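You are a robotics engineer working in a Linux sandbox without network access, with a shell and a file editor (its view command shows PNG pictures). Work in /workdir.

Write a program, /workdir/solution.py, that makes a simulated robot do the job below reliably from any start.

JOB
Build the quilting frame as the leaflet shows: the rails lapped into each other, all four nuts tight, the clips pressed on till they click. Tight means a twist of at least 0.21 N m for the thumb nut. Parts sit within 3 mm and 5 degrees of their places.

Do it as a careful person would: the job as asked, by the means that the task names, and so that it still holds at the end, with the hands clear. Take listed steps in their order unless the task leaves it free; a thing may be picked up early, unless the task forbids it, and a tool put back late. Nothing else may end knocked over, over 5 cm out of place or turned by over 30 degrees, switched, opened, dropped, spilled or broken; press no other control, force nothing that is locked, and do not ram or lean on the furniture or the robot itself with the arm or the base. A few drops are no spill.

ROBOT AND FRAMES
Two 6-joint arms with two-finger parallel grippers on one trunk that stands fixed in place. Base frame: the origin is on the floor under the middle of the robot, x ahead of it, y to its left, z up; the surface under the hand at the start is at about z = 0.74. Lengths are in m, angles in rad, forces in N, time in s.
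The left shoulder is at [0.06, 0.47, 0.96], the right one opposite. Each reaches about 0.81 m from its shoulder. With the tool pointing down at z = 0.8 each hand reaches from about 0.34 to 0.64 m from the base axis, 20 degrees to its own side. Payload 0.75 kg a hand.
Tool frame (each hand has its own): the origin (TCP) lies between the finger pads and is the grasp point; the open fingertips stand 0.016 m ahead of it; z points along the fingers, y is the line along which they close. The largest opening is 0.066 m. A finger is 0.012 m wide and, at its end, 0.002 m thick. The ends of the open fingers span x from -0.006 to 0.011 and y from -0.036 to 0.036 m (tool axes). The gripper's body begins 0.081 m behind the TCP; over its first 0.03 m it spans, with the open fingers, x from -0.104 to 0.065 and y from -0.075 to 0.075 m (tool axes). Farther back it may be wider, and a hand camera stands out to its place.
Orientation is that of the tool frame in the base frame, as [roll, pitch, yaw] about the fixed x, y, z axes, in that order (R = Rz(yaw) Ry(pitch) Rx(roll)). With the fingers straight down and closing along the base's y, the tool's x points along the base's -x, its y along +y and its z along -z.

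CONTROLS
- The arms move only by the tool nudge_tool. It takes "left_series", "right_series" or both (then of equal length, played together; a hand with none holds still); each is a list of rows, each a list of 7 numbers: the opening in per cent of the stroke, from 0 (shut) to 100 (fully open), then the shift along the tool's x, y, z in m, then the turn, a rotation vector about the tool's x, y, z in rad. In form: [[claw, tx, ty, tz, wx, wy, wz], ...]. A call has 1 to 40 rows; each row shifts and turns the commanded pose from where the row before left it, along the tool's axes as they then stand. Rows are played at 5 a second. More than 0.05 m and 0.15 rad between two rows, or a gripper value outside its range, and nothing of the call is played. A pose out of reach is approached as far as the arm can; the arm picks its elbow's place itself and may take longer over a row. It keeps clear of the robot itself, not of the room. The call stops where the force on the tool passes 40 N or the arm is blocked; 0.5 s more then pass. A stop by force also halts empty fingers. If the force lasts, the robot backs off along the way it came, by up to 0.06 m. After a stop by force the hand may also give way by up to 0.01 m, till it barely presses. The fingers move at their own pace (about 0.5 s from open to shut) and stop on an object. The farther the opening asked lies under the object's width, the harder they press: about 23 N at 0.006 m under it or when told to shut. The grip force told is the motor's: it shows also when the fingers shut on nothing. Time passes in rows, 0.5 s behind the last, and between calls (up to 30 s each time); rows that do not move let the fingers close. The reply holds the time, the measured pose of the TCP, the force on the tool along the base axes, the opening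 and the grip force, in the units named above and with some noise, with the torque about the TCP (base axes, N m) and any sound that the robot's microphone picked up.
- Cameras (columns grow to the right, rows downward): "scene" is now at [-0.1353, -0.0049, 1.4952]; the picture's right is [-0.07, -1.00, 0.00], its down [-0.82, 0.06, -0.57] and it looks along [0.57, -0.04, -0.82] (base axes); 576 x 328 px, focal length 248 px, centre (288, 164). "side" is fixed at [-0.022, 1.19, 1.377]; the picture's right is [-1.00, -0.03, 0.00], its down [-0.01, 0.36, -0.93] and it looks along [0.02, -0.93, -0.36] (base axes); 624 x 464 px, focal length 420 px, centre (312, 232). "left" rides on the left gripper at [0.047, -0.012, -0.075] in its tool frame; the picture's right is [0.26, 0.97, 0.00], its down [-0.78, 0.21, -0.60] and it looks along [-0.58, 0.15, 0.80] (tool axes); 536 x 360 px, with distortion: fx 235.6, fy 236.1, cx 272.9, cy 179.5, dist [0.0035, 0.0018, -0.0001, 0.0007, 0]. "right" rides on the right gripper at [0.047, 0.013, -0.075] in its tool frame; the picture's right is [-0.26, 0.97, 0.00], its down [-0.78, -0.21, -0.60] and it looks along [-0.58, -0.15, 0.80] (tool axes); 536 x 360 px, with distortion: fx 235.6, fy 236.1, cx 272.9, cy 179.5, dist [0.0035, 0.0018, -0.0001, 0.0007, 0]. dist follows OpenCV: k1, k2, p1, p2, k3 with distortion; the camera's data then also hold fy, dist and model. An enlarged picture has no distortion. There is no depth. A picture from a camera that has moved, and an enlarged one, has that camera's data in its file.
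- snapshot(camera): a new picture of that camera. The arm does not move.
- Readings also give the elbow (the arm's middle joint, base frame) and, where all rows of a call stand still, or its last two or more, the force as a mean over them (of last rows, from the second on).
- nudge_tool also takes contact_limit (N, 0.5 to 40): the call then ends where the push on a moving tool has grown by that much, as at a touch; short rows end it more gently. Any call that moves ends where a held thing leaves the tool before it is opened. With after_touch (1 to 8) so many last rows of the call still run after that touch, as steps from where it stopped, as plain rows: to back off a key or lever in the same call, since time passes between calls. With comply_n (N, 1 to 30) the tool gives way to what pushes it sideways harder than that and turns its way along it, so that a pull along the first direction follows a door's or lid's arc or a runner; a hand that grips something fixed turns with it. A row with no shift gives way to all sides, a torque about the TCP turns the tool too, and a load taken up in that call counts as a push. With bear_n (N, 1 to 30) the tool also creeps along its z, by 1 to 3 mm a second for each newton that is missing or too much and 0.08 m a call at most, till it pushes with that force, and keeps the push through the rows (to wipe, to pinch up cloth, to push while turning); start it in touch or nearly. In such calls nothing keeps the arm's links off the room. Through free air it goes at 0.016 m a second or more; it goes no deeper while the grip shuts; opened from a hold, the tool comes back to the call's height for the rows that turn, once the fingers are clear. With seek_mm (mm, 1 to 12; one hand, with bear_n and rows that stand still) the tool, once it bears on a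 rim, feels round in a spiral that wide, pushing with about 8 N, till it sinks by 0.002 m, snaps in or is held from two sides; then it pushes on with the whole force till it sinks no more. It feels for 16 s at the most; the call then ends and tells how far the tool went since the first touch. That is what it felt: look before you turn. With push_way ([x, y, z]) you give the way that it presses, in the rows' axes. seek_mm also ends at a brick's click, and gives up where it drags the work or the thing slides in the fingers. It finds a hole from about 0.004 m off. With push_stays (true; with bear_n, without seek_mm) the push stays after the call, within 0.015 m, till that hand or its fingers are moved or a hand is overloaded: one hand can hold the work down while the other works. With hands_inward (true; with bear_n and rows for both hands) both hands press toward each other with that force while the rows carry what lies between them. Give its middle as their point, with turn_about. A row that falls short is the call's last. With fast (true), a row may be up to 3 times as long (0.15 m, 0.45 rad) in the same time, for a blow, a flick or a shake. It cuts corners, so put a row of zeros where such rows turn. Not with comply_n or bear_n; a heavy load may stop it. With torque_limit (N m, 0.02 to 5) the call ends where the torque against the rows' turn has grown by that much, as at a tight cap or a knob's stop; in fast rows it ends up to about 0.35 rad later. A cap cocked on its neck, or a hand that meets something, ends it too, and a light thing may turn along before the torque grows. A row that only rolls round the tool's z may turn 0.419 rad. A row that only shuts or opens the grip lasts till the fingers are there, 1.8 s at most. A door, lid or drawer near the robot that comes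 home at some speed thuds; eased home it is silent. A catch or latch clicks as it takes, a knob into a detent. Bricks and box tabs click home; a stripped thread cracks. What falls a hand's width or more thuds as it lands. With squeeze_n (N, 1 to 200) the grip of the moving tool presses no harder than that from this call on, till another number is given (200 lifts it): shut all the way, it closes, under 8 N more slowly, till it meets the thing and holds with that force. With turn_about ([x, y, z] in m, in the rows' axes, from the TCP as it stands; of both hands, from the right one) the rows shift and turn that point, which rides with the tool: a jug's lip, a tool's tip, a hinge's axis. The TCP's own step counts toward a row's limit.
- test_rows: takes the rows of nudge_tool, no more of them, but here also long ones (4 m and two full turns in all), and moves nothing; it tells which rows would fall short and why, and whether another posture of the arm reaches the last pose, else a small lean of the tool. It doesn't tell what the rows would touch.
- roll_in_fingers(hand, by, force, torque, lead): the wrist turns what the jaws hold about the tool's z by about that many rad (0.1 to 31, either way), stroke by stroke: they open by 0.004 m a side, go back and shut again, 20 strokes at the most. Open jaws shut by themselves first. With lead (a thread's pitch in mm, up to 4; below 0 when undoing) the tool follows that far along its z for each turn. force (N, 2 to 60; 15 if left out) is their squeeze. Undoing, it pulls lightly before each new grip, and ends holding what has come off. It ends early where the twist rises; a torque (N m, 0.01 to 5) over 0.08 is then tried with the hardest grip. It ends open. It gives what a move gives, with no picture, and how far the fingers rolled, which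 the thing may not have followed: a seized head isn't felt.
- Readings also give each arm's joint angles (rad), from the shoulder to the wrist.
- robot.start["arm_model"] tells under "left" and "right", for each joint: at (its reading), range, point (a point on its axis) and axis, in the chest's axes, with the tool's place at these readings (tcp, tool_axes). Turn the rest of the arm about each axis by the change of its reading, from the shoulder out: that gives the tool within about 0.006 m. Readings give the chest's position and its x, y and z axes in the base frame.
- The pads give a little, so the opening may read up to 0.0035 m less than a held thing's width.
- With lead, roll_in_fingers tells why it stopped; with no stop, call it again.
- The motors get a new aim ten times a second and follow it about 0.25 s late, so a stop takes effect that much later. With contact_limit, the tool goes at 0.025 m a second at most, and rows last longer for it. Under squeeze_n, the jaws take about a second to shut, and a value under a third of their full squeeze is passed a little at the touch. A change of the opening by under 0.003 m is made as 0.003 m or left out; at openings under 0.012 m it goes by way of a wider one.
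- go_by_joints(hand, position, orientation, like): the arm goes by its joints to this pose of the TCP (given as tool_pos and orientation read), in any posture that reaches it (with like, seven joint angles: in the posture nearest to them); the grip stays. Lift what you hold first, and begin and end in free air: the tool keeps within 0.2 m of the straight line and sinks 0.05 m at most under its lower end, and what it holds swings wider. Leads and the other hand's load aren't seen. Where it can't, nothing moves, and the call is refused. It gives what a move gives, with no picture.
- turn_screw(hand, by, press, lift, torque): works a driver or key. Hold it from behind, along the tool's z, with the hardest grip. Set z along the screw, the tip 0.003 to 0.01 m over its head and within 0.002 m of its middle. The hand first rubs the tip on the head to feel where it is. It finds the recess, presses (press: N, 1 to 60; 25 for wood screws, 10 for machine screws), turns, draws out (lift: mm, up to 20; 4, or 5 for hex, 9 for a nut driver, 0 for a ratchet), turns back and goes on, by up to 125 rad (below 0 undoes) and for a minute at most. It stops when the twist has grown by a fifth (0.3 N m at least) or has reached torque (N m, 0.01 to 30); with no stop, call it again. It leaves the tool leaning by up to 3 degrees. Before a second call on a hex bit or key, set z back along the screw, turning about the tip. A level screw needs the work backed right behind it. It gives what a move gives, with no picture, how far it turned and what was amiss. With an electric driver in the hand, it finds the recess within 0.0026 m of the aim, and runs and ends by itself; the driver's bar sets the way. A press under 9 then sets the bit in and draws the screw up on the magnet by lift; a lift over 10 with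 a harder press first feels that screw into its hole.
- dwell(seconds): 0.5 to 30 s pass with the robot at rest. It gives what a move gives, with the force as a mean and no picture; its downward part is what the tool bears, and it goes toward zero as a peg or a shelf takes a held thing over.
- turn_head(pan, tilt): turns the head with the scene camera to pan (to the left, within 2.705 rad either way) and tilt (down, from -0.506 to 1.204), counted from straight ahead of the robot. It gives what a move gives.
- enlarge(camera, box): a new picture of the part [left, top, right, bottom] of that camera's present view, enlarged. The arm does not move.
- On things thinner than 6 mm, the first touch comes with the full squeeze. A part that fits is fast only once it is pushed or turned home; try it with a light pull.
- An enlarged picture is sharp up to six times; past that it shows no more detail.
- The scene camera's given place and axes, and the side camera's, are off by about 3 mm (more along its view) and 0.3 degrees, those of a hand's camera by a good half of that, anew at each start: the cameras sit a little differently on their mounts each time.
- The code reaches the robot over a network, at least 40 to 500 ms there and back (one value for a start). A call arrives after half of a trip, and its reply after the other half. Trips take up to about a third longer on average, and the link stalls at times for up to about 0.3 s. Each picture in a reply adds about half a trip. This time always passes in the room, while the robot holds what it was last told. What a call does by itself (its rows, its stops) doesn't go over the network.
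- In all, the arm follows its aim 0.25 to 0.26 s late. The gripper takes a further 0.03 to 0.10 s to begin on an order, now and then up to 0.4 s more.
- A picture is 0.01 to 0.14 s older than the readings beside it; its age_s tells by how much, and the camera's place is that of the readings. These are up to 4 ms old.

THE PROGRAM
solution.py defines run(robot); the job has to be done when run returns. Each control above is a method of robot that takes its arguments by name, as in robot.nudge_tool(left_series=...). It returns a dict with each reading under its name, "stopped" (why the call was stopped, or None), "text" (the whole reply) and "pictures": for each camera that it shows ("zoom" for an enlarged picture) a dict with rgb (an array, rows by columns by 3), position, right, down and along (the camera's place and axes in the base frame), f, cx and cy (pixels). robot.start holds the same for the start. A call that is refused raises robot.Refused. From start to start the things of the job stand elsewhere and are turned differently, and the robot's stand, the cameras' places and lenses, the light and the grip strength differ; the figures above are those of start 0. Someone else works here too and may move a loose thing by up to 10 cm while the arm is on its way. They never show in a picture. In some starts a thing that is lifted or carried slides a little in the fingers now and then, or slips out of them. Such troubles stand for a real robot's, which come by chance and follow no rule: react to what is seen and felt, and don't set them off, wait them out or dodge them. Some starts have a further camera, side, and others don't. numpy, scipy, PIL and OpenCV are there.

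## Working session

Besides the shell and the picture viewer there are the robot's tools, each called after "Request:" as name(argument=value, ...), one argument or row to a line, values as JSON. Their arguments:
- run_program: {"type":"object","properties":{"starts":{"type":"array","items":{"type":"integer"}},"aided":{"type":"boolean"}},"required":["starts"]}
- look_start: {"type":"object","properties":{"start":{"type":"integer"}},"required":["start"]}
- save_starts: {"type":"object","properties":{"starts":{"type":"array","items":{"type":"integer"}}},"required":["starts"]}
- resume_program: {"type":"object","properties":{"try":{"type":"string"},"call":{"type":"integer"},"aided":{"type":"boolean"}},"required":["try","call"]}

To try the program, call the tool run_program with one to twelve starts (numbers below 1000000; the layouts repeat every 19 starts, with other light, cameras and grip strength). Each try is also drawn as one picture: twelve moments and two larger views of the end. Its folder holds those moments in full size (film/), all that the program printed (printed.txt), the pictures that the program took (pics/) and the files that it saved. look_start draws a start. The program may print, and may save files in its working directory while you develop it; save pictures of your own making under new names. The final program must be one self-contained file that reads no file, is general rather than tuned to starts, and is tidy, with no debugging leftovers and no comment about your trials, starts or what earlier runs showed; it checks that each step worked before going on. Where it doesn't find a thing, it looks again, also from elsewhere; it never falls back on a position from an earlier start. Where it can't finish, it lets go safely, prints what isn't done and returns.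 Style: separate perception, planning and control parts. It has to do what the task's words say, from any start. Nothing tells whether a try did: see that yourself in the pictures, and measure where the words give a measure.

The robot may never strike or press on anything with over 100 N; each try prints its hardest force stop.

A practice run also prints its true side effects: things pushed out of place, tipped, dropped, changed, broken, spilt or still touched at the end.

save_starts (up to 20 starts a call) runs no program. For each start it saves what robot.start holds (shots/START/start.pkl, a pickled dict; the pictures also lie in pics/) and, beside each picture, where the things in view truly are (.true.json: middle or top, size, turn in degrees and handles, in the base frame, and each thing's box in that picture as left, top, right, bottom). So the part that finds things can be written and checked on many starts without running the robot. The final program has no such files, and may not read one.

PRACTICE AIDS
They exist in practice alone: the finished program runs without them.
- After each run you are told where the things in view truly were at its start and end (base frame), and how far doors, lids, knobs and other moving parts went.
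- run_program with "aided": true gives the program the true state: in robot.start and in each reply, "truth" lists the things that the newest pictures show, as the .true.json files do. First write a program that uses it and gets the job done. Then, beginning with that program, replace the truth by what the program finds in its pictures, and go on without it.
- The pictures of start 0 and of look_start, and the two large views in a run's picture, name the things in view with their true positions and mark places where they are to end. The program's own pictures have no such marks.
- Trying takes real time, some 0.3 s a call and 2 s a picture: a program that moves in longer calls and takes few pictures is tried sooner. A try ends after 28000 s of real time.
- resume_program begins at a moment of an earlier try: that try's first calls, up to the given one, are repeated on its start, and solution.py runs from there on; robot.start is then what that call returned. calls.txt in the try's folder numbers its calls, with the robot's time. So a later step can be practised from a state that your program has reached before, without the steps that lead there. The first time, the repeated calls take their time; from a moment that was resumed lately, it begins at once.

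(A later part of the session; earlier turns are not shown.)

```bash
cd /workdir && ls && wc -l src/*.py && tail -60 runs/020_start17/trace.txt
```

```text
build.py
dev
pics
runs
shots
solution.py
src
start0
tmp
tools
  104 src/00_head.py
   48 src/10_kin.py
  187 src/20_shapes.py
  258 src/30_belief.py
  169 src/35_fit.py
  113 src/38_overview.py
   36 src/40_scene.py
  132 src/42_world.py
  298 src/50_plan.py
  103 src/60_arm.py
  249 src/70_build.py
 1697 total
 168  311   look le8 th8 | leg5 [ 0.  -0.   0.   0.   0.1  0.5]
 170  312   look le8 th8 | leg5 [-0.   0.   0.   0.   0.  -0.3]
 172  314   look le9 th9 | leg5 [ 0.  -0.   0.   0.   0.  -0.4]
 176  317   settle: 0.78
 179  320   settle: 0.85
 180  322  close_on: w 0.0224 true-belief [ 2.1 -3.1 -0.1] z0.748 tilt0
 182  323  look le9 th9 | leg5 [ 0.7  0.2  0.3 -0.6  2.2 -0. ]
 182  323 pick: in hand [ 0.2  0.2 -0.5 -0.6  1.9  0. ]
 182  323 mount leg@[-110.  -75.] 
 184  330  look ba7 lo9 lo9 le9 le5 le7 cl9 th9 th9 wa9 wa9 | leg5 [ 0.4  0.1 -0.4  0.1 -0.2 -0. ] | base0 [-0.  -0.1 -0.  -0.   0.  -0.1]
 185  330  look ba8 le9 le4
 187  332  look ba9 lo6 lo9 le9 le6 cl9 th9 th9 wa9 wa9 | leg5 [ 0.   0.  -0.1  0.  -0.   0. ]
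 188  332  fit scene ba4 le6 le5 le9 cl9 cl9 cl9 wa9 wa9
 196  340  settle: 1.41
 197  341  offsets: [-0.1  0.1 94.2] F[-0.6, -1.8, 10.8]
 199  342  look ba9 lo6 lo9 le8 le6 cl9 cl9 th9 th9 wa9 wa9 | leg5 [-0.  -0.   0.   0.   0.1  0. ]
 200  342  fit scene ba6 le5 le6 le8 cl9 cl9 cl9 wa9 wa9
 204  346  settle: 0.49
 205  348  offsets: [ 1.7  2.  94.1] F[-0.2, -0.3, 11.9]
 207  349  look ba8 lo6 lo9 le9 le7 cl9 cl9 th9 th9 wa9 wa9 | leg5 [ 1.6 -0.2 -0.8  0.1  5.2 -2.6]
 208  349  fit scene ba7 le5 le6 le9 cl9 cl9 cl9 wa9 wa9
 211  352  settle: 0.35
 212  354  offsets: [-0.5 -0.4 89.1] F[0.4, 0.7, 1.7]
 213  356  ! stopped in row 8 (right hand): the force on the tool changed by as muc [] [1.2, 2.3, -1.2]
 213  356  offsets: [ 1.2  2.3 75.5] F[1.2, 2.3, -1.2]
 214  357  ! stopped in row 1 (right hand): the force on the tool changed by as muc [] [1.3, 0.5, -3.1]
 214  357  offsets: [ 1.7  2.8 75.5] F[1.3, 0.5, -3.1]
 215  359  ! stopped in row 2 (right hand): the force on the tool changed by as muc [] [0.1, 0.2, 0.8]
 215  359  offsets: [ 2.3  3.6 75.3] F[0.1, 0.2, 0.8]
 216  360  ! stopped in row 3 (right hand): the force on the tool changed by as muc [] [-0.7, 0.3, -2.8]
 216  360  offsets: [ 2.5  3.4 69.8] F[-0.7, 0.3, -2.8]
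 219  363  look ba7 lo5 lo9 sh8 le0 le7 cl9 th9 th8 wa9 wa9 | base0 [ 0.1 -0.1 -0.  -0.  -0.  -0. ] | leg5 [ 0.  0.  0.  0.  0. -0.]
 219  363  TROUBLE the leg isn't seen where it should be
 219  363 Traceback (most recent call last):
  File "/workdir/dev/tracer.py", line 83, in run
    body(B,R) if body else B.build()
                           ~~~~~~~^^
  File "/workdir/dev/core.py", line 1688, in build
    self.fill(seat)
    ~~~~~~~~~^^^^^^
  File "/workdir/dev/tracer.py", line 69, in cp
    open(f'cp/{R.n}.pkl','wb').write(dumps(s)); say('==',n,*map(nm,a)); r=f(s,*a)
                                                                          ~^^^^^^
  File "/workdir/dev/core.py", line 1693, in fill
    self.mount(seat)
    ~~~~~~~~~~^^^^^^
  File "/workdir/dev/tracer.py", line 34, in g
    try: r=f(s,*a,**k)
           ~^^^^^^^^^^
  File "/workdir/dev/core.py", line 1661, in mount
    self.look(self.base, body)
    ~~~~~~~~~^^^^^^^^^^^^^^^^^
  File "/workdir/dev/core.py", line 1502, in look
    self.watch(self.cameras.whole(self.arm.hand), *bodies)
    ~~~~~~~~~~^^^^^^^^^^^^^^^^^^^^^^^^^^^^^^^^^^^^^^^^^^^^
  File "/workdir/dev/core.py", line 1499, in watch
    raise Trouble(f"the {body.kind.name} isn't seen where it should be")
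core.Trouble: the leg isn't seen where it should be

 219  363 END
```

```bash
cd /workdir && cat src/70_build.py
```

```text
class Builder:
    """Does the job, step by step, and checks each step."""

    PADS = Z * 0.01

    def __init__(self, robot):
        self.scene = Scene()
        self.base, self.cameras = self.scene.base, Cameras(robot, self.scene.belief)
        self.arms = {hand: Arm(robot, hand) for hand in self.cameras.hands.values()}
        self.planner = Planner(self.scene, list(self.arms))
        self.steps, self.arm, self.held = leaflet(), None, None

    # ---- Moving about

    def use(self, hand):
        """Makes a hand the working one; the other waits aside."""
        if self.arm is not self.arms[hand]:
            self.park()
            self.arm = self.arms[hand]
            self.arm.restart()

    def park(self):
        if self.arm:
            side = np.sign(self.arm.kinematics.shoulder[1])
            self.travel(grip_pose(np.array([0.25, 0.68 * side, 1.05]), 0, 0, 45 * DEG * side))
            self.arm = None

    def travel(self, T):
        arm = self.arm
        if not self.held:
            arm.opening = Arm.STROKE
        self.expect(arm.follow(self.planner.path(arm.hand, arm.aim, arm.hand.posture(T), self.held)))

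    def move(self, T, step=0.02):
        self.expect(self.arm.line(T, step))

    def expect(self, arrived):
        if self.held and abs(self.arm.hand.width + MM - GRIPS[self.held.kind].width) > 0.005:
            raise Trouble(f"the {self.held.kind.name} has left the fingers")
        if not arrived:
            raise Trouble("the arm was stopped: " + self.arm.reply["stopped"])

    # ---- Looking

    def watch(self, view, *bodies):
        shares = self.scene.track(view, bodies)
        for body in bodies:
            if shares.get(body, 1) < 0.4:
                raise Trouble(f"the {body.kind.name} isn't seen where it should be")

    def look(self, *bodies):
        self.watch(self.cameras.whole(self.arm.hand), *bodies)

    def look_from_head(self, points):
        return self.scene.fit(self.cameras.close_up(self.cameras.head, points, 0.06))

    def survey(self):
        self.park()
        self.scene.survey(self.cameras.overview())

    def look_round(self, hand, targets):
        """Looks at places with a hand's camera, which shows both the things there and the arm's errors."""
        self.use(hand)
        for k, target in enumerate(targets):
            vantages = self.planner.vantages(hand, target, 0.31)
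            for T in np.roll(vantages, -k, 0)[:3]:
                self.travel(T)
                view, before = self.cameras.whole(hand), self.scene.belief.save()
                if np.median([0, *self.scene.fit(view).values()]) > 0.6:
                    self.scene.search([view])
                    break
                self.scene.belief.restore(before)

    def get_bearings(self):
        for hand in self.arms:
            self.use(hand)
        self.cameras.aim_head((0.45, -0.03, TABLE))
        self.survey()
        if not self.base.known:
            raise Trouble("the base isn't seen")
        for hand in self.arms:
            tray = min((tray.pose()[:3, 3] for tray in self.scene.trays), key=lambda p: size(p - hand.kinematics.shoulder))
            self.look_round(hand, [tray + share * (self.base.middle() - tray) for share in (0.5, 0, 0, 1)])

    # ---- Taking and leaving

    def close_on(self, body, hold):
        """Closes the hand on a body, looking again at each stage of the approach."""
        arm, grips = self.arm, GRIPS[body.kind]
        self.travel(body.pose() @ hold @ pose(-Z * Planner.APPROACH))
        self.look(body)
        for gap, arm.opening in ((0.055, Arm.STROKE), (0.03, max(grips.opening, 0.034))):
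            self.move(body.pose() @ hold @ pose(-Z * gap))
            self.look(body)
        T = body.pose() @ hold
        arm.settle(T @ pose(-Z * 0.025), self.PADS, 0.0012, 4)
        self.move(T @ pose(-Z * MM), 0.006)
        arrived = size(apply(arm.hand.pose(), self.PADS) - apply(T, self.PADS)) < 0.006
        if not arrived or arm.settle(T, self.PADS, MM, 3) > 0.003 or abs(arm.grip(0) + MM - grips.width) > 0.004:
            self.planner.failures.append(T)
            raise Trouble(f"the fingers didn't close on the {body.kind.name}")

    def pick(self, body, hold):
        hand = self.arm.hand
        self.close_on(body, hold)
        local = inverse(hand.pose()) @ body.pose()
        local = turned(local, swing((local @ hold)[:3, 1], Y), self.PADS)
        local = shifted(local, -Y * apply(local @ hold, self.PADS)[1])
        body.put(hand.pose() @ local, doubt([1, 0.5, 1], [1.5, 2, 1]), hand)
        self.held = body
        self.move(shifted(hand.pose(), Z * 0.035), 0.007)
        self.look(body)

    def let_go(self, parent=None):
        """Opens the hand and draws it back."""
        arm, body, self.held = self.arm, self.held, None
        if body:
            body.put(body.pose(), doubt([1, 1, 2], 2 * min(1, 0.1 / body.kind.extent[0])), parent)
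        arm.grip(min(Arm.STROKE, max(arm.opening, arm.hand.width + 0.014)))
        self.move(arm.hand.pose() @ pose(-Z * 0.045), 0.012)

    def set_down(self, places, fees=0):
        body = self.held
        place = self.planner.placing(self.arm.hand, body, places, 0.04, fees)
        self.travel(shifted(place, Z * 0.025) @ inverse(body.local()))
        self.look_at_load()
        self.move(shifted(place, Z * 0.008) @ inverse(body.local()), 0.008)
        self.arm.settle(shifted(place, Z * 0.006) @ inverse(body.local()), self.PADS, 0.0012, 4)
        self.move(place @ inverse(body.local()), 0.002)
        self.let_go()
        self.look(body)

    def look_at_load(self, *more):
        """A load may have slid in the fingers on its way."""
        self.held.loosen(doubt([0.8, 0, 0.8], [0, 1.5, 0]))
        self.look(self.held, *more)

    # ---- Bringing the base within reach

    def draw_base_near(self, goal):
        """Slides the base by two studs, one in each hand."""
        holds = dict(zip(self.arms.values(), self.planner.stud_holds(goal)))
        self.park()
        try:
            for self.arm, hold in holds.items():
                self.close_on(self.base, hold)
                self.base.loosen(self.base.freedom() / 4)
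            start = self.base.pose()
            way = difference(goal, start)
            places = [moved(start, share * way) for share in np.linspace(0, 1 + 0.003 / max(0.05, size(way[:3])), 30)[1:]]
            grips = {arm: inverse(start) @ arm.hand.pose() for arm in holds}
            play({arm: arm.rows(arm.leading([arm.hand.posture(T @ grips[arm]) for T in places])) for arm in holds})
            (a, b), (c, d) = zip(*[(apply(start @ grips[arm], self.PADS), apply(arm.hand.pose(), self.PADS)) for arm in holds])
            end = turned(start, Z * wrap(heading(d - c) - heading(b - a)), (a + b) / 2)
            self.base.slide(shifted(end, (c + d - a - b) / 2 * [1, 1, 0]))
        finally:
            for self.arm in holds:
                self.let_go()
                self.park()

    # ---- Mounting

    def fetch(self, seat):
        """Gets a part into a hand that can put it on a seat, changing hand or grip on the way if need be."""
        candidates = sorted(self.scene.loose(seat.kind), key=lambda body: self.planner.route(body, seat, True)[0])
        for body in candidates:
            for _ in range(4):
                cost, hand, hold, station = self.planner.route(body, seat)
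                if cost == np.inf:
                    break
                self.use(hand)
                self.pick(body, hold)
                if station is None:
                    return
                self.set_down(station)
        raise Trouble(f"no {seat.kind.name} can be brought to its place")

    def over(self, place, rise):
        """The tool's pose that holds the load above a place on the base."""
        return shifted(self.base.pose() @ place, Z * rise) @ inverse(self.held.local())

    def offsets(self, body, place):
        """How far the bores or ends of a body are from where they belong."""
        return apply(body.pose(), body.kind.marks) - apply(self.base.pose() @ place, body.kind.marks)

    def mount(self, seat):
        arm, body = self.arm, self.held
        place = inverse(self.base.pose()) @ self.planner.placing(arm.hand, body, self.base.pose() @ seat.place, seat.entry + 0.015)
        tops = apply(self.base.pose() @ place, body.kind.marks) + Z * seat.entry
        sight = (self.over(place, 0) @ arm.hand.mount)[:3, 2]
        beyond = unit(sight * [1, 1, 0]) * 0.05 * max(0, -sight[2] - 0.4) * body.kind.round
        self.travel(shifted(self.over(place, seat.entry + 0.022), beyond))
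        self.look_at_load(self.base)
        self.watch(self.cameras.close_up(arm.hand, [*tops, body.middle()], 0.025))
        for _ in range(5):
            self.move(self.over(place, seat.entry + 0.006), 0.008)
            self.look(body)
            self.look_from_head(tops)
            arm.settle(self.over(place, seat.entry + 0.002), apply(body.local(), body.kind.marks), 0.0005)
            self.move(self.over(place, seat.entry - 0.005), 0.002)
            entered = self.offsets(body, place)[:, 2].max() < seat.entry - 0.0025
            self.base.loosen(self.base.freedom() / 4)
            if entered:
                break
        else:
            raise Trouble(f"the {body.kind.name} doesn't go on")
        self.lower(place, seat)
        self.let_go(self.base)
        seat.body = body
        self.base.loosen(self.base.freedom() / 2)
        self.look(self.base, body)
        self.look_from_head(tops)
        seat.done = body.kind is not NUT

    def lower(self, place, seat):
        arm, body = self.arm, self.held
        tips = apply(inverse(body.local()), hand_cloud(0.024)[0][:4])
        rise = 0.005 if body.kind is NUT else max(0, -tips[:, 2].min())
        for _ in range(4):
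            arm.line(self.over(place, rise), 0.003, contact_limit=12)
            if self.offsets(body, place)[:, 2].mean() < rise + 0.002:
                return

    def build(self):
        if self.scene.easel is None:
            self.get_bearings()
            first_heading = heading(self.base.pose()[:3, 0])
            for _ in range(3):
                goal = self.planner.work_place(first_heading)
                if goal is None:
                    break
                self.draw_base_near(goal)
                self.survey()
        for step in self.steps:
            left = [seat for seat in step if not seat.body]
            left.sort(key=lambda seat: -min(self.planner.route(body, seat, True)[0] for body in self.scene.loose(seat.kind)))
            for seat in left:
                self.fill(seat)
        self.park()

    def fill(self, seat):
        self.fetch(seat)
        self.mount(seat)


def run(robot):
    Builder(robot).build()
```

```bash
cd /workdir && cat src/00_head.py src/10_kin.py src/20_shapes.py
```

```text
"""Builds the quilting frame: legs, long rails, short rails, washers, thumb nuts, clips."""
import itertools

import cv2
import numpy as np
from scipy import ndimage
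from scipy.spatial.transform import Rotation

MM = 0.001
DEG = np.pi / 180
X, Y, Z = np.eye(3)


class Trouble(Exception):
    """A step didn't turn out as planned."""


# ======================================================================================
# Geometry
# ======================================================================================

def first(items):
    return items[0]


def unit(v):
    return v / np.maximum(np.linalg.norm(v, axis=-1, keepdims=True), 1e-12)


def size(v):
    return float(np.linalg.norm(v))


def wrap(angle, period=2 * np.pi):
    return (angle + period / 2) % period - period / 2


def rotation(vector):
    return cv2.Rodrigues(np.asarray(vector, float))[0]


def rotation_vector(matrix):
    v = np.array([matrix[2, 1] - matrix[1, 2], matrix[0, 2] - matrix[2, 0], matrix[1, 0] - matrix[0, 1]]) / 2
    sine, cosine = size(v), (np.trace(matrix) - 1) / 2
    if cosine < -0.9:
        return Rotation.from_matrix(matrix).as_rotvec()
    return v * np.arctan2(sine, cosine) / max(sine, 1e-12)


def pose(position=(0, 0, 0), axes=np.eye(3)):
    T = np.eye(4)
    T[:3, :3], T[:3, 3] = axes, position
    return T


def inverse(T):
    return pose(-T[:3, :3].T @ T[:3, 3], T[:3, :3].T)


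def apply(T, points):
    return np.asarray(points) @ T[:3, :3].T + T[:3, 3]


def shifted(T, offset):
    return pose(T[:3, 3] + offset, T[:3, :3])


def turned(T, vector, about=None):
    """T turned by a rotation vector about a point, by default its own origin."""
    about = T[:3, 3] if about is None else about
    R = rotation(vector)
    return pose(about + R @ (T[:3, 3] - about), R @ T[:3, :3])


def difference(A, B):
    """The shift and the rotation vector that lead from pose B to pose A."""
    return np.concatenate([A[:3, 3] - B[:3, 3], rotation_vector(A[:3, :3] @ B[:3, :3].T)])


def moved(T, step):
    return pose(T[:3, 3] + step[:3], rotation(step[3:]) @ T[:3, :3])


def heading(v):
    return np.arctan2(v[1], v[0])


def swing(a, b):
    """The shortest rotation vector that takes direction a to direction b."""
    axis = np.cross(a, b)
    return unit(axis) * np.arctan2(size(axis), a @ b)


def box_corners(low, high):
    return np.array(list(itertools.product(*zip(low, high))))


def twists(point, axes=np.eye(3)):
    """Twists, taken at the origin, of shifts along the axes and of turns about them through the point."""
    J = np.zeros((6, 6))
    J[:3, :3], J[3:, 3:] = axes, axes
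    J[:3, 3:] = np.cross(point, axes.T).T
    return J


class Kinematics:
    """One arm as its motors know it. Joint angles are counted as on the right arm."""

    def __init__(self, model, chest):
        used = [0, 1, 3, 4, 5, 6]
        points = np.array(model["point"])[used] + chest
        self.shoulder, elbow, wrist = points[1], points[2], points[4]
        self.upper, self.fore = size(elbow - self.shoulder), size(wrist - elbow)
        self.hand = size(np.array(model["tcp"]) + chest - wrist)
        outward = unit((wrist - self.shoulder) * [1, 1, 0])
        self.lean = np.arctan2((elbow - self.shoulder) @ outward, (elbow - self.shoulder)[2]) - model["at"][1]
        self.low, self.high = np.array(model["range"])[used].T

    def chain(self, q):
        """The tool's pose, and for each joint a point on it and the axes of the link that it turns."""
        axes, R = [], np.eye(3)
        for axis, angle in zip((Z, Y, Y, Z, Y, Z), q + np.array([0, self.lean, -self.lean, 0, 0, 0])):
            R = R @ rotation(axis * angle)
            axes.append(R)
        elbow = self.shoulder + self.upper * axes[1][:, 2]
        wrist = elbow + self.fore * axes[2][:, 2]
        return pose(wrist + self.hand * R[:, 2], R), np.array([self.shoulder] * 2 + [elbow] + [wrist] * 3), axes

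    def forward(self, q):
        return self.chain(q)[0]

    def solve(self, T):
        """Joint angles for a pose or a stack of poses; out of reach the elbow comes out straight."""
        R = T[..., :3, :3]
        wrist = T[..., :3, 3] - self.hand * R[..., 2] - self.shoulder
        span = np.linalg.norm(wrist, axis=-1)
        turn = np.arctan2(wrist[..., 1], wrist[..., 0])
        bend = np.arccos(np.clip((span ** 2 - self.upper ** 2 - self.fore ** 2) / (2 * self.upper * self.fore), -1, 1))
        upper = np.arccos(wrist[..., 2] / span) - np.arctan2(self.fore * np.sin(bend),
                                                            self.upper + self.fore * np.cos(bend))
        c, s, ct, st = np.cos(upper + bend), np.sin(upper + bend), np.cos(turn), np.sin(turn)
        forearm = np.stack([np.stack(row, -1) for row in ((c * ct, c * st, -s), (-st, ct, 0 * c), (s * ct, s * st, c))], -2)
        W = forearm @ R
        return np.stack([turn, upper - self.lean, bend + self.lean, np.arctan2(W[..., 1, 2], W[..., 0, 2]),
                         np.arccos(np.clip(W[..., 2, 2], -1, 1)), np.arctan2(W[..., 2, 1], -W[..., 2, 0])], -1)

    def slack(self, q):
        """How far, in rad, a posture keeps from the joints' ends, a straight elbow and a straight wrist."""
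        low, high = self.low + 0.1, self.high - 0.1
        low[2], low[4] = self.lean + 0.25, 0.2
        return np.minimum(q - low, high - q).min(axis=-1)


# ======================================================================================
# The kit: shapes of its parts, each with its origin in the middle of its underside
# ======================================================================================

# A tone lists the ways in which a surface's log colour may stand out from what lies beside it.
DARK = [[-.33, -.33, -.33]]
ORANGE = [[1, 0, -1]]
TEAL = [[-1, 1, 0]]
BRASS = [[-0.4, 1.5, -1.1], [0.3, 0.4, -1]]
WHITE = [[.33, .33, .33], [-1, 0, 1]]
WOOD = [[1, 0, -1], [.3, .3, .3], [-.15, -.15, -.15]]
STEEL = [[-1, 0, 1], [.15, .15, .15], [-.15, -.15, -.15]]


def rounded(eye, points, tangents, outward, bevel):
    """Outline points of a solid whose edges are rounded, with their tangents and outward normals."""
    normals = unit(np.cross(tangents, points - eye))
    normals *= np.sign(np.sum(normals * outward, axis=1))[:, None]
    return points + bevel * normals, tangents, normals


def spread(length, spacing):
    count = max(1, int(length / spacing))
    return (np.arange(count) + 0.5) / count * length


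class Cylinder:
    """An upright cylinder; its measures are given in mm."""

    def __init__(self, radius, bottom, top, tone, bevel=0.5, at=(0, 0)):
        self.radius, self.bottom, self.top, self.bevel = np.array([radius, bottom, top, bevel]) * MM
        self.at, self.tone = np.array([*at, 0]) * MM, tone
        self.low, self.high = self.at + np.array([[-radius, -radius, bottom], [radius, radius, top]]) * MM

    def outline(self, eye, spacing):
        radius, bottom, top = self.radius - self.bevel, self.bottom + self.bevel, self.top - self.bevel
        facing = heading(eye - self.at)
        half = np.arccos(min(1, radius / max(size((eye - self.at)[:2]), 1e-9)))
        angles = facing + spread(2 * np.pi, min(0.4, spacing / self.radius))
        near = np.abs(wrap(angles - facing)) < half
        upper = near != (eye[2] > top)
        radial = np.stack([np.cos(angles), np.sin(angles), 0 * angles], 1)
        heights, tangents = np.where(upper, top, bottom), np.cross(Z, radial)
        outward = radial + np.where(upper, 1, -1)[:, None] * Z
        if half > 0:
            along = bottom + spread(top - bottom, spacing)
            for angle in (facing - half, facing + half):
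                side = np.tile([np.cos(angle), np.sin(angle), 0], (len(along), 1))
                radial, outward = np.vstack([radial, side]), np.vstack([outward, side])
                heights, tangents = np.append(heights, along), np.vstack([tangents, 0 * side + Z])
        return rounded(eye, self.at + radius * radial + heights[:, None] * Z, tangents, outward, self.bevel)

    def crossing(self, eye, rays):
        """Where each ray from the eye enters, in ray lengths; infinite for a miss."""
        start = (eye - self.at)[:2]
        a, b = np.sum(rays[:, :2] ** 2, axis=1) + 1e-12, rays[:, :2] @ start
        square = b * b - a * (start @ start - self.radius ** 2)
        root = np.sqrt(np.maximum(square, 0))
        ends = (np.array([self.bottom, self.top]) - eye[2]) / (rays[:, 2:] + 1e-12)
        enter, leave = np.maximum((-b - root) / a, ends.min(1)), np.minimum((root - b) / a, ends.max(1))
        return np.where((square > 0) & (enter < leave) & (enter > 0), enter, np.inf)

    def distance(self, points):
        beside = np.linalg.norm(points[..., :2] - self.at[:2], axis=-1) - self.radius
        beyond = np.maximum(self.bottom - points[..., 2], points[..., 2] - self.top)
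        return np.hypot(np.maximum(beside, 0), np.maximum(beyond, 0)) + np.minimum(np.maximum(beside, beyond), 0)


class Block:
    """A box between two corners; its measures are given in mm."""

    def __init__(self, xs, ys, zs, tone, bevel=0.5):
        self.low, self.high = np.sort([xs, ys, zs]).T * MM
        self.bevel, self.tone = bevel * MM, tone

    def outline(self, eye, spacing):
        corners = np.array([self.low + self.bevel, self.high - self.bevel])
        seen = np.array([eye < corners[0], eye > corners[1]])
        edges = [np.zeros((0, 3, 3))]
        for k, a, b in itertools.product(range(3), (0, 1), (0, 1)):
            i, j = (k + 1) % 3, (k + 2) % 3
            if seen[a, i] != seen[b, j]:
                along = corners[0, k] + spread(corners[1, k] - corners[0, k], spacing)
                edge = np.zeros((len(along), 3, 3))
                edge[:, 0, i], edge[:, 0, j], edge[:, 0, k] = corners[a, i], corners[b, j], along
                edge[:, 1, k], edge[:, 2, i], edge[:, 2, j] = 1, 2 * a - 1, 2 * b - 1
                edges.append(edge)
        return rounded(eye, *np.concatenate(edges).transpose(1, 0, 2), self.bevel)

    def crossing(self, eye, rays):
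        a, b = [(corner - eye) / (rays + 1e-12) for corner in (self.low + self.bevel / 3, self.high - self.bevel / 3)]
        enter, leave = np.minimum(a, b).max(1), np.maximum(a, b).min(1)
        return np.where((enter < leave) & (enter > 0), enter, np.inf)

    def distance(self, points):
        beyond = np.maximum(self.low - points, points - self.high)
        return np.linalg.norm(np.maximum(beyond, 0), axis=-1) + np.minimum(beyond.max(axis=-1), 0)


class Bore:
    """The mouth of an upright hole, facing up or down; its measures are given in mm."""

    def __init__(self, radius, height, facing=1, at=(0, 0), tone=DARK):
        self.radius, self.at, self.facing, self.tone = radius * MM, np.array([*at, height]) * MM, facing, tone

    def outline(self, eye, spacing):
        angles = spread(2 * np.pi, min(0.5, spacing / self.radius))
        if unit(eye - self.at)[2] * self.facing < 0.2:
            angles = angles[:0]
        radial = np.stack([np.cos(angles), np.sin(angles), 0 * angles], 1)
        return rounded(eye, self.at + self.radius * radial, np.cross(Z, radial), radial, 0)


class Kind:
    """A sort of thing. Its first rest is the right way up; the others are ways in which it may have fallen."""

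    def __init__(self, name, materials, hull, solids=(), bores=(), rests=(), reversible=False):
        self.name, self.materials, self.hull = name, materials, hull
        self.solids, self.bores = list(solids) or [hull], list(bores)
        self.round = isinstance(hull, Cylinder)
        self.extent = np.array([2 * hull.radius] * 2 + [hull.top]) if self.round else hull.high - hull.low
        self.height = self.extent[2]
        self.middle = Z * self.height / 2
        self.marks = np.array([bore.at for bore in bores if bore.facing < 0] or [0 * X] * self.round
                              or [X * self.extent[0] / 2, -X * self.extent[0] / 2])
        self.corners = box_corners(np.min([s.low for s in self.solids], 0), np.max([s.high for s in self.solids], 0))
        self.rests = [rotation(np.multiply(turn, DEG)) for turn in [(0, 0, 0), *rests]]
        spins = [rotation(Z * angle * DEG) for angle in range(0, 360, 10 if self.round else 180)]
        spins += [R @ rotation(Y * np.pi) for R in spins if reversible]
        self.symmetries = np.array([pose(self.middle - R @ self.middle, R) for R in spins])

    def bounds(self, T):
        corners = apply(T, self.corners)
        return corners.min(axis=0), corners.max(axis=0)

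    def resting(self, point, yaw, rest=np.eye(3)):
        """The pose of the thing lying in a rest with its middle over a point of a level surface."""
        return pose(point + Z * (np.abs(rest[2]) @ self.extent) / 2, rotation(Z * yaw) @ rest) @ pose(-self.middle)

    def cloud(self, spacing=0.01):
        """Points on a grid that fills the thing's hull."""
        grid = np.meshgrid(*[np.linspace(-e / 2, e / 2, 2 + int(e / spacing)) for e in self.extent])
        points = np.stack(grid, -1).reshape(-1, 3)
        if self.round:
            points[:, :2] /= np.maximum(1, np.linalg.norm(points[:, :2], axis=1, keepdims=True) / self.hull.radius)
        return points + self.middle


def slab(length, width, height, tone=WOOD, bevel=0.5):
    return Block((-length / 2, length / 2), (-width / 2, width / 2), (0, height), tone, bevel)


def rail_kind(name, hole, lap):
    solids, bores = [slab(2 * hole - 24, 24, 18)], []
    for s in (-1, 1):
        solids += [Block((s * (hole - 12), s * (hole + 12)), (-12, 12), lap, WOOD),
                   Block((s * (hole + 12), s * (hole + 24)), (-12, 12), (0, 18), WOOD)]
        bores += [Bore(5, lap[1], 1, (s * hole, 0)), Bore(5, lap[0], -1, (s * hole, 0))]
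    return Kind(name, {"wood": 1, "plate": 0.8, "brass": 0.6, "tray": 0.4}, slab(2 * hole + 48, 24, 18), solids, bores,
                [UPSIDE_DOWN, ON_LEFT, ON_RIGHT])


UPSIDE_DOWN, ON_LEFT, ON_RIGHT, ON_FRONT, ON_BACK = (0, 180, 0), (-90, 0, 0), (90, 0, 0), (0, 90, 0), (0, -90, 0)
CORNERS = [(110, 75), (-110, 75), (-110, -75), (110, -75)]
PLATE = slab(270, 200, 20, ORANGE, 3)
BASE = Kind("base", {"plate": 1, "wood": 0.7}, PLATE, [PLATE] + [Cylinder(4, 20, 114, STEEL, 1.2, at) for at in CORNERS])
LEG = Kind("leg", {"white": 1, "black": 0.6}, Cylinder(12, 0, 60, WHITE, 1), [], [Bore(4.6, 60), Bore(4.6, 0, -1)],
           [ON_FRONT], True)
LONG_RAIL = rail_kind("long rail", 110, (0, 9))
SHORT_RAIL = rail_kind("short rail", 75, (9, 18))
WASHER = Kind("washer", {"black": 1}, Cylinder(12, 0, 5, DARK, 1), reversible=True)
NUT = Kind("thumb nut", {"brass": 1}, Cylinder(13.7, 0, 16, BRASS), [Cylinder(13.7, 5, 16, BRASS, 1), Cylinder(8, 0, 5, BRASS)],
           [Bore(4.7, 16), Bore(4.7, 0, -1)], [UPSIDE_DOWN, ON_FRONT, ON_BACK])
CLIP = Kind("clip", {"teal": 1}, slab(40, 30.6, 17), [Block((-20, 20), (-15.3, 15.3), (14, 17), TEAL)]
            + [Block((-20, 20), (s * 12.3, s * 15.3), (0, 15), TEAL) for s in (-1, 1)],
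            [], [UPSIDE_DOWN, ON_LEFT, ON_RIGHT, ON_FRONT, ON_BACK])
TRAY = slab(300, 230, 8)
PARTS_TRAY = Kind("parts tray", {"tray": 1, "white": 0.5, "teal": 0.4, "brass": 0.4}, TRAY,
                  [TRAY] + [Cylinder(4, 8, 24, WOOD, at=(x, y)) for x in (-37.5, 112.5) for y in (-81, -27, 27, 81)])
RAIL_TRAY = Kind("rail tray", {"felt": 1, "wood": 0.2}, slab(286, 206, 8), [slab(300, 220, 8)])
PLATFORM = Kind("platform", None, slab(200, 1400, 100))
EASEL = Kind("easel", None, slab(200, 450, 400))
KIT = {LONG_RAIL: 2, SHORT_RAIL: 2, LEG: 4, CLIP: 4, NUT: 4, WASHER: 4}

TABLE = 0.74
STUDS = np.array([(x, y, 114) for x, y in CORNERS]) * MM
```

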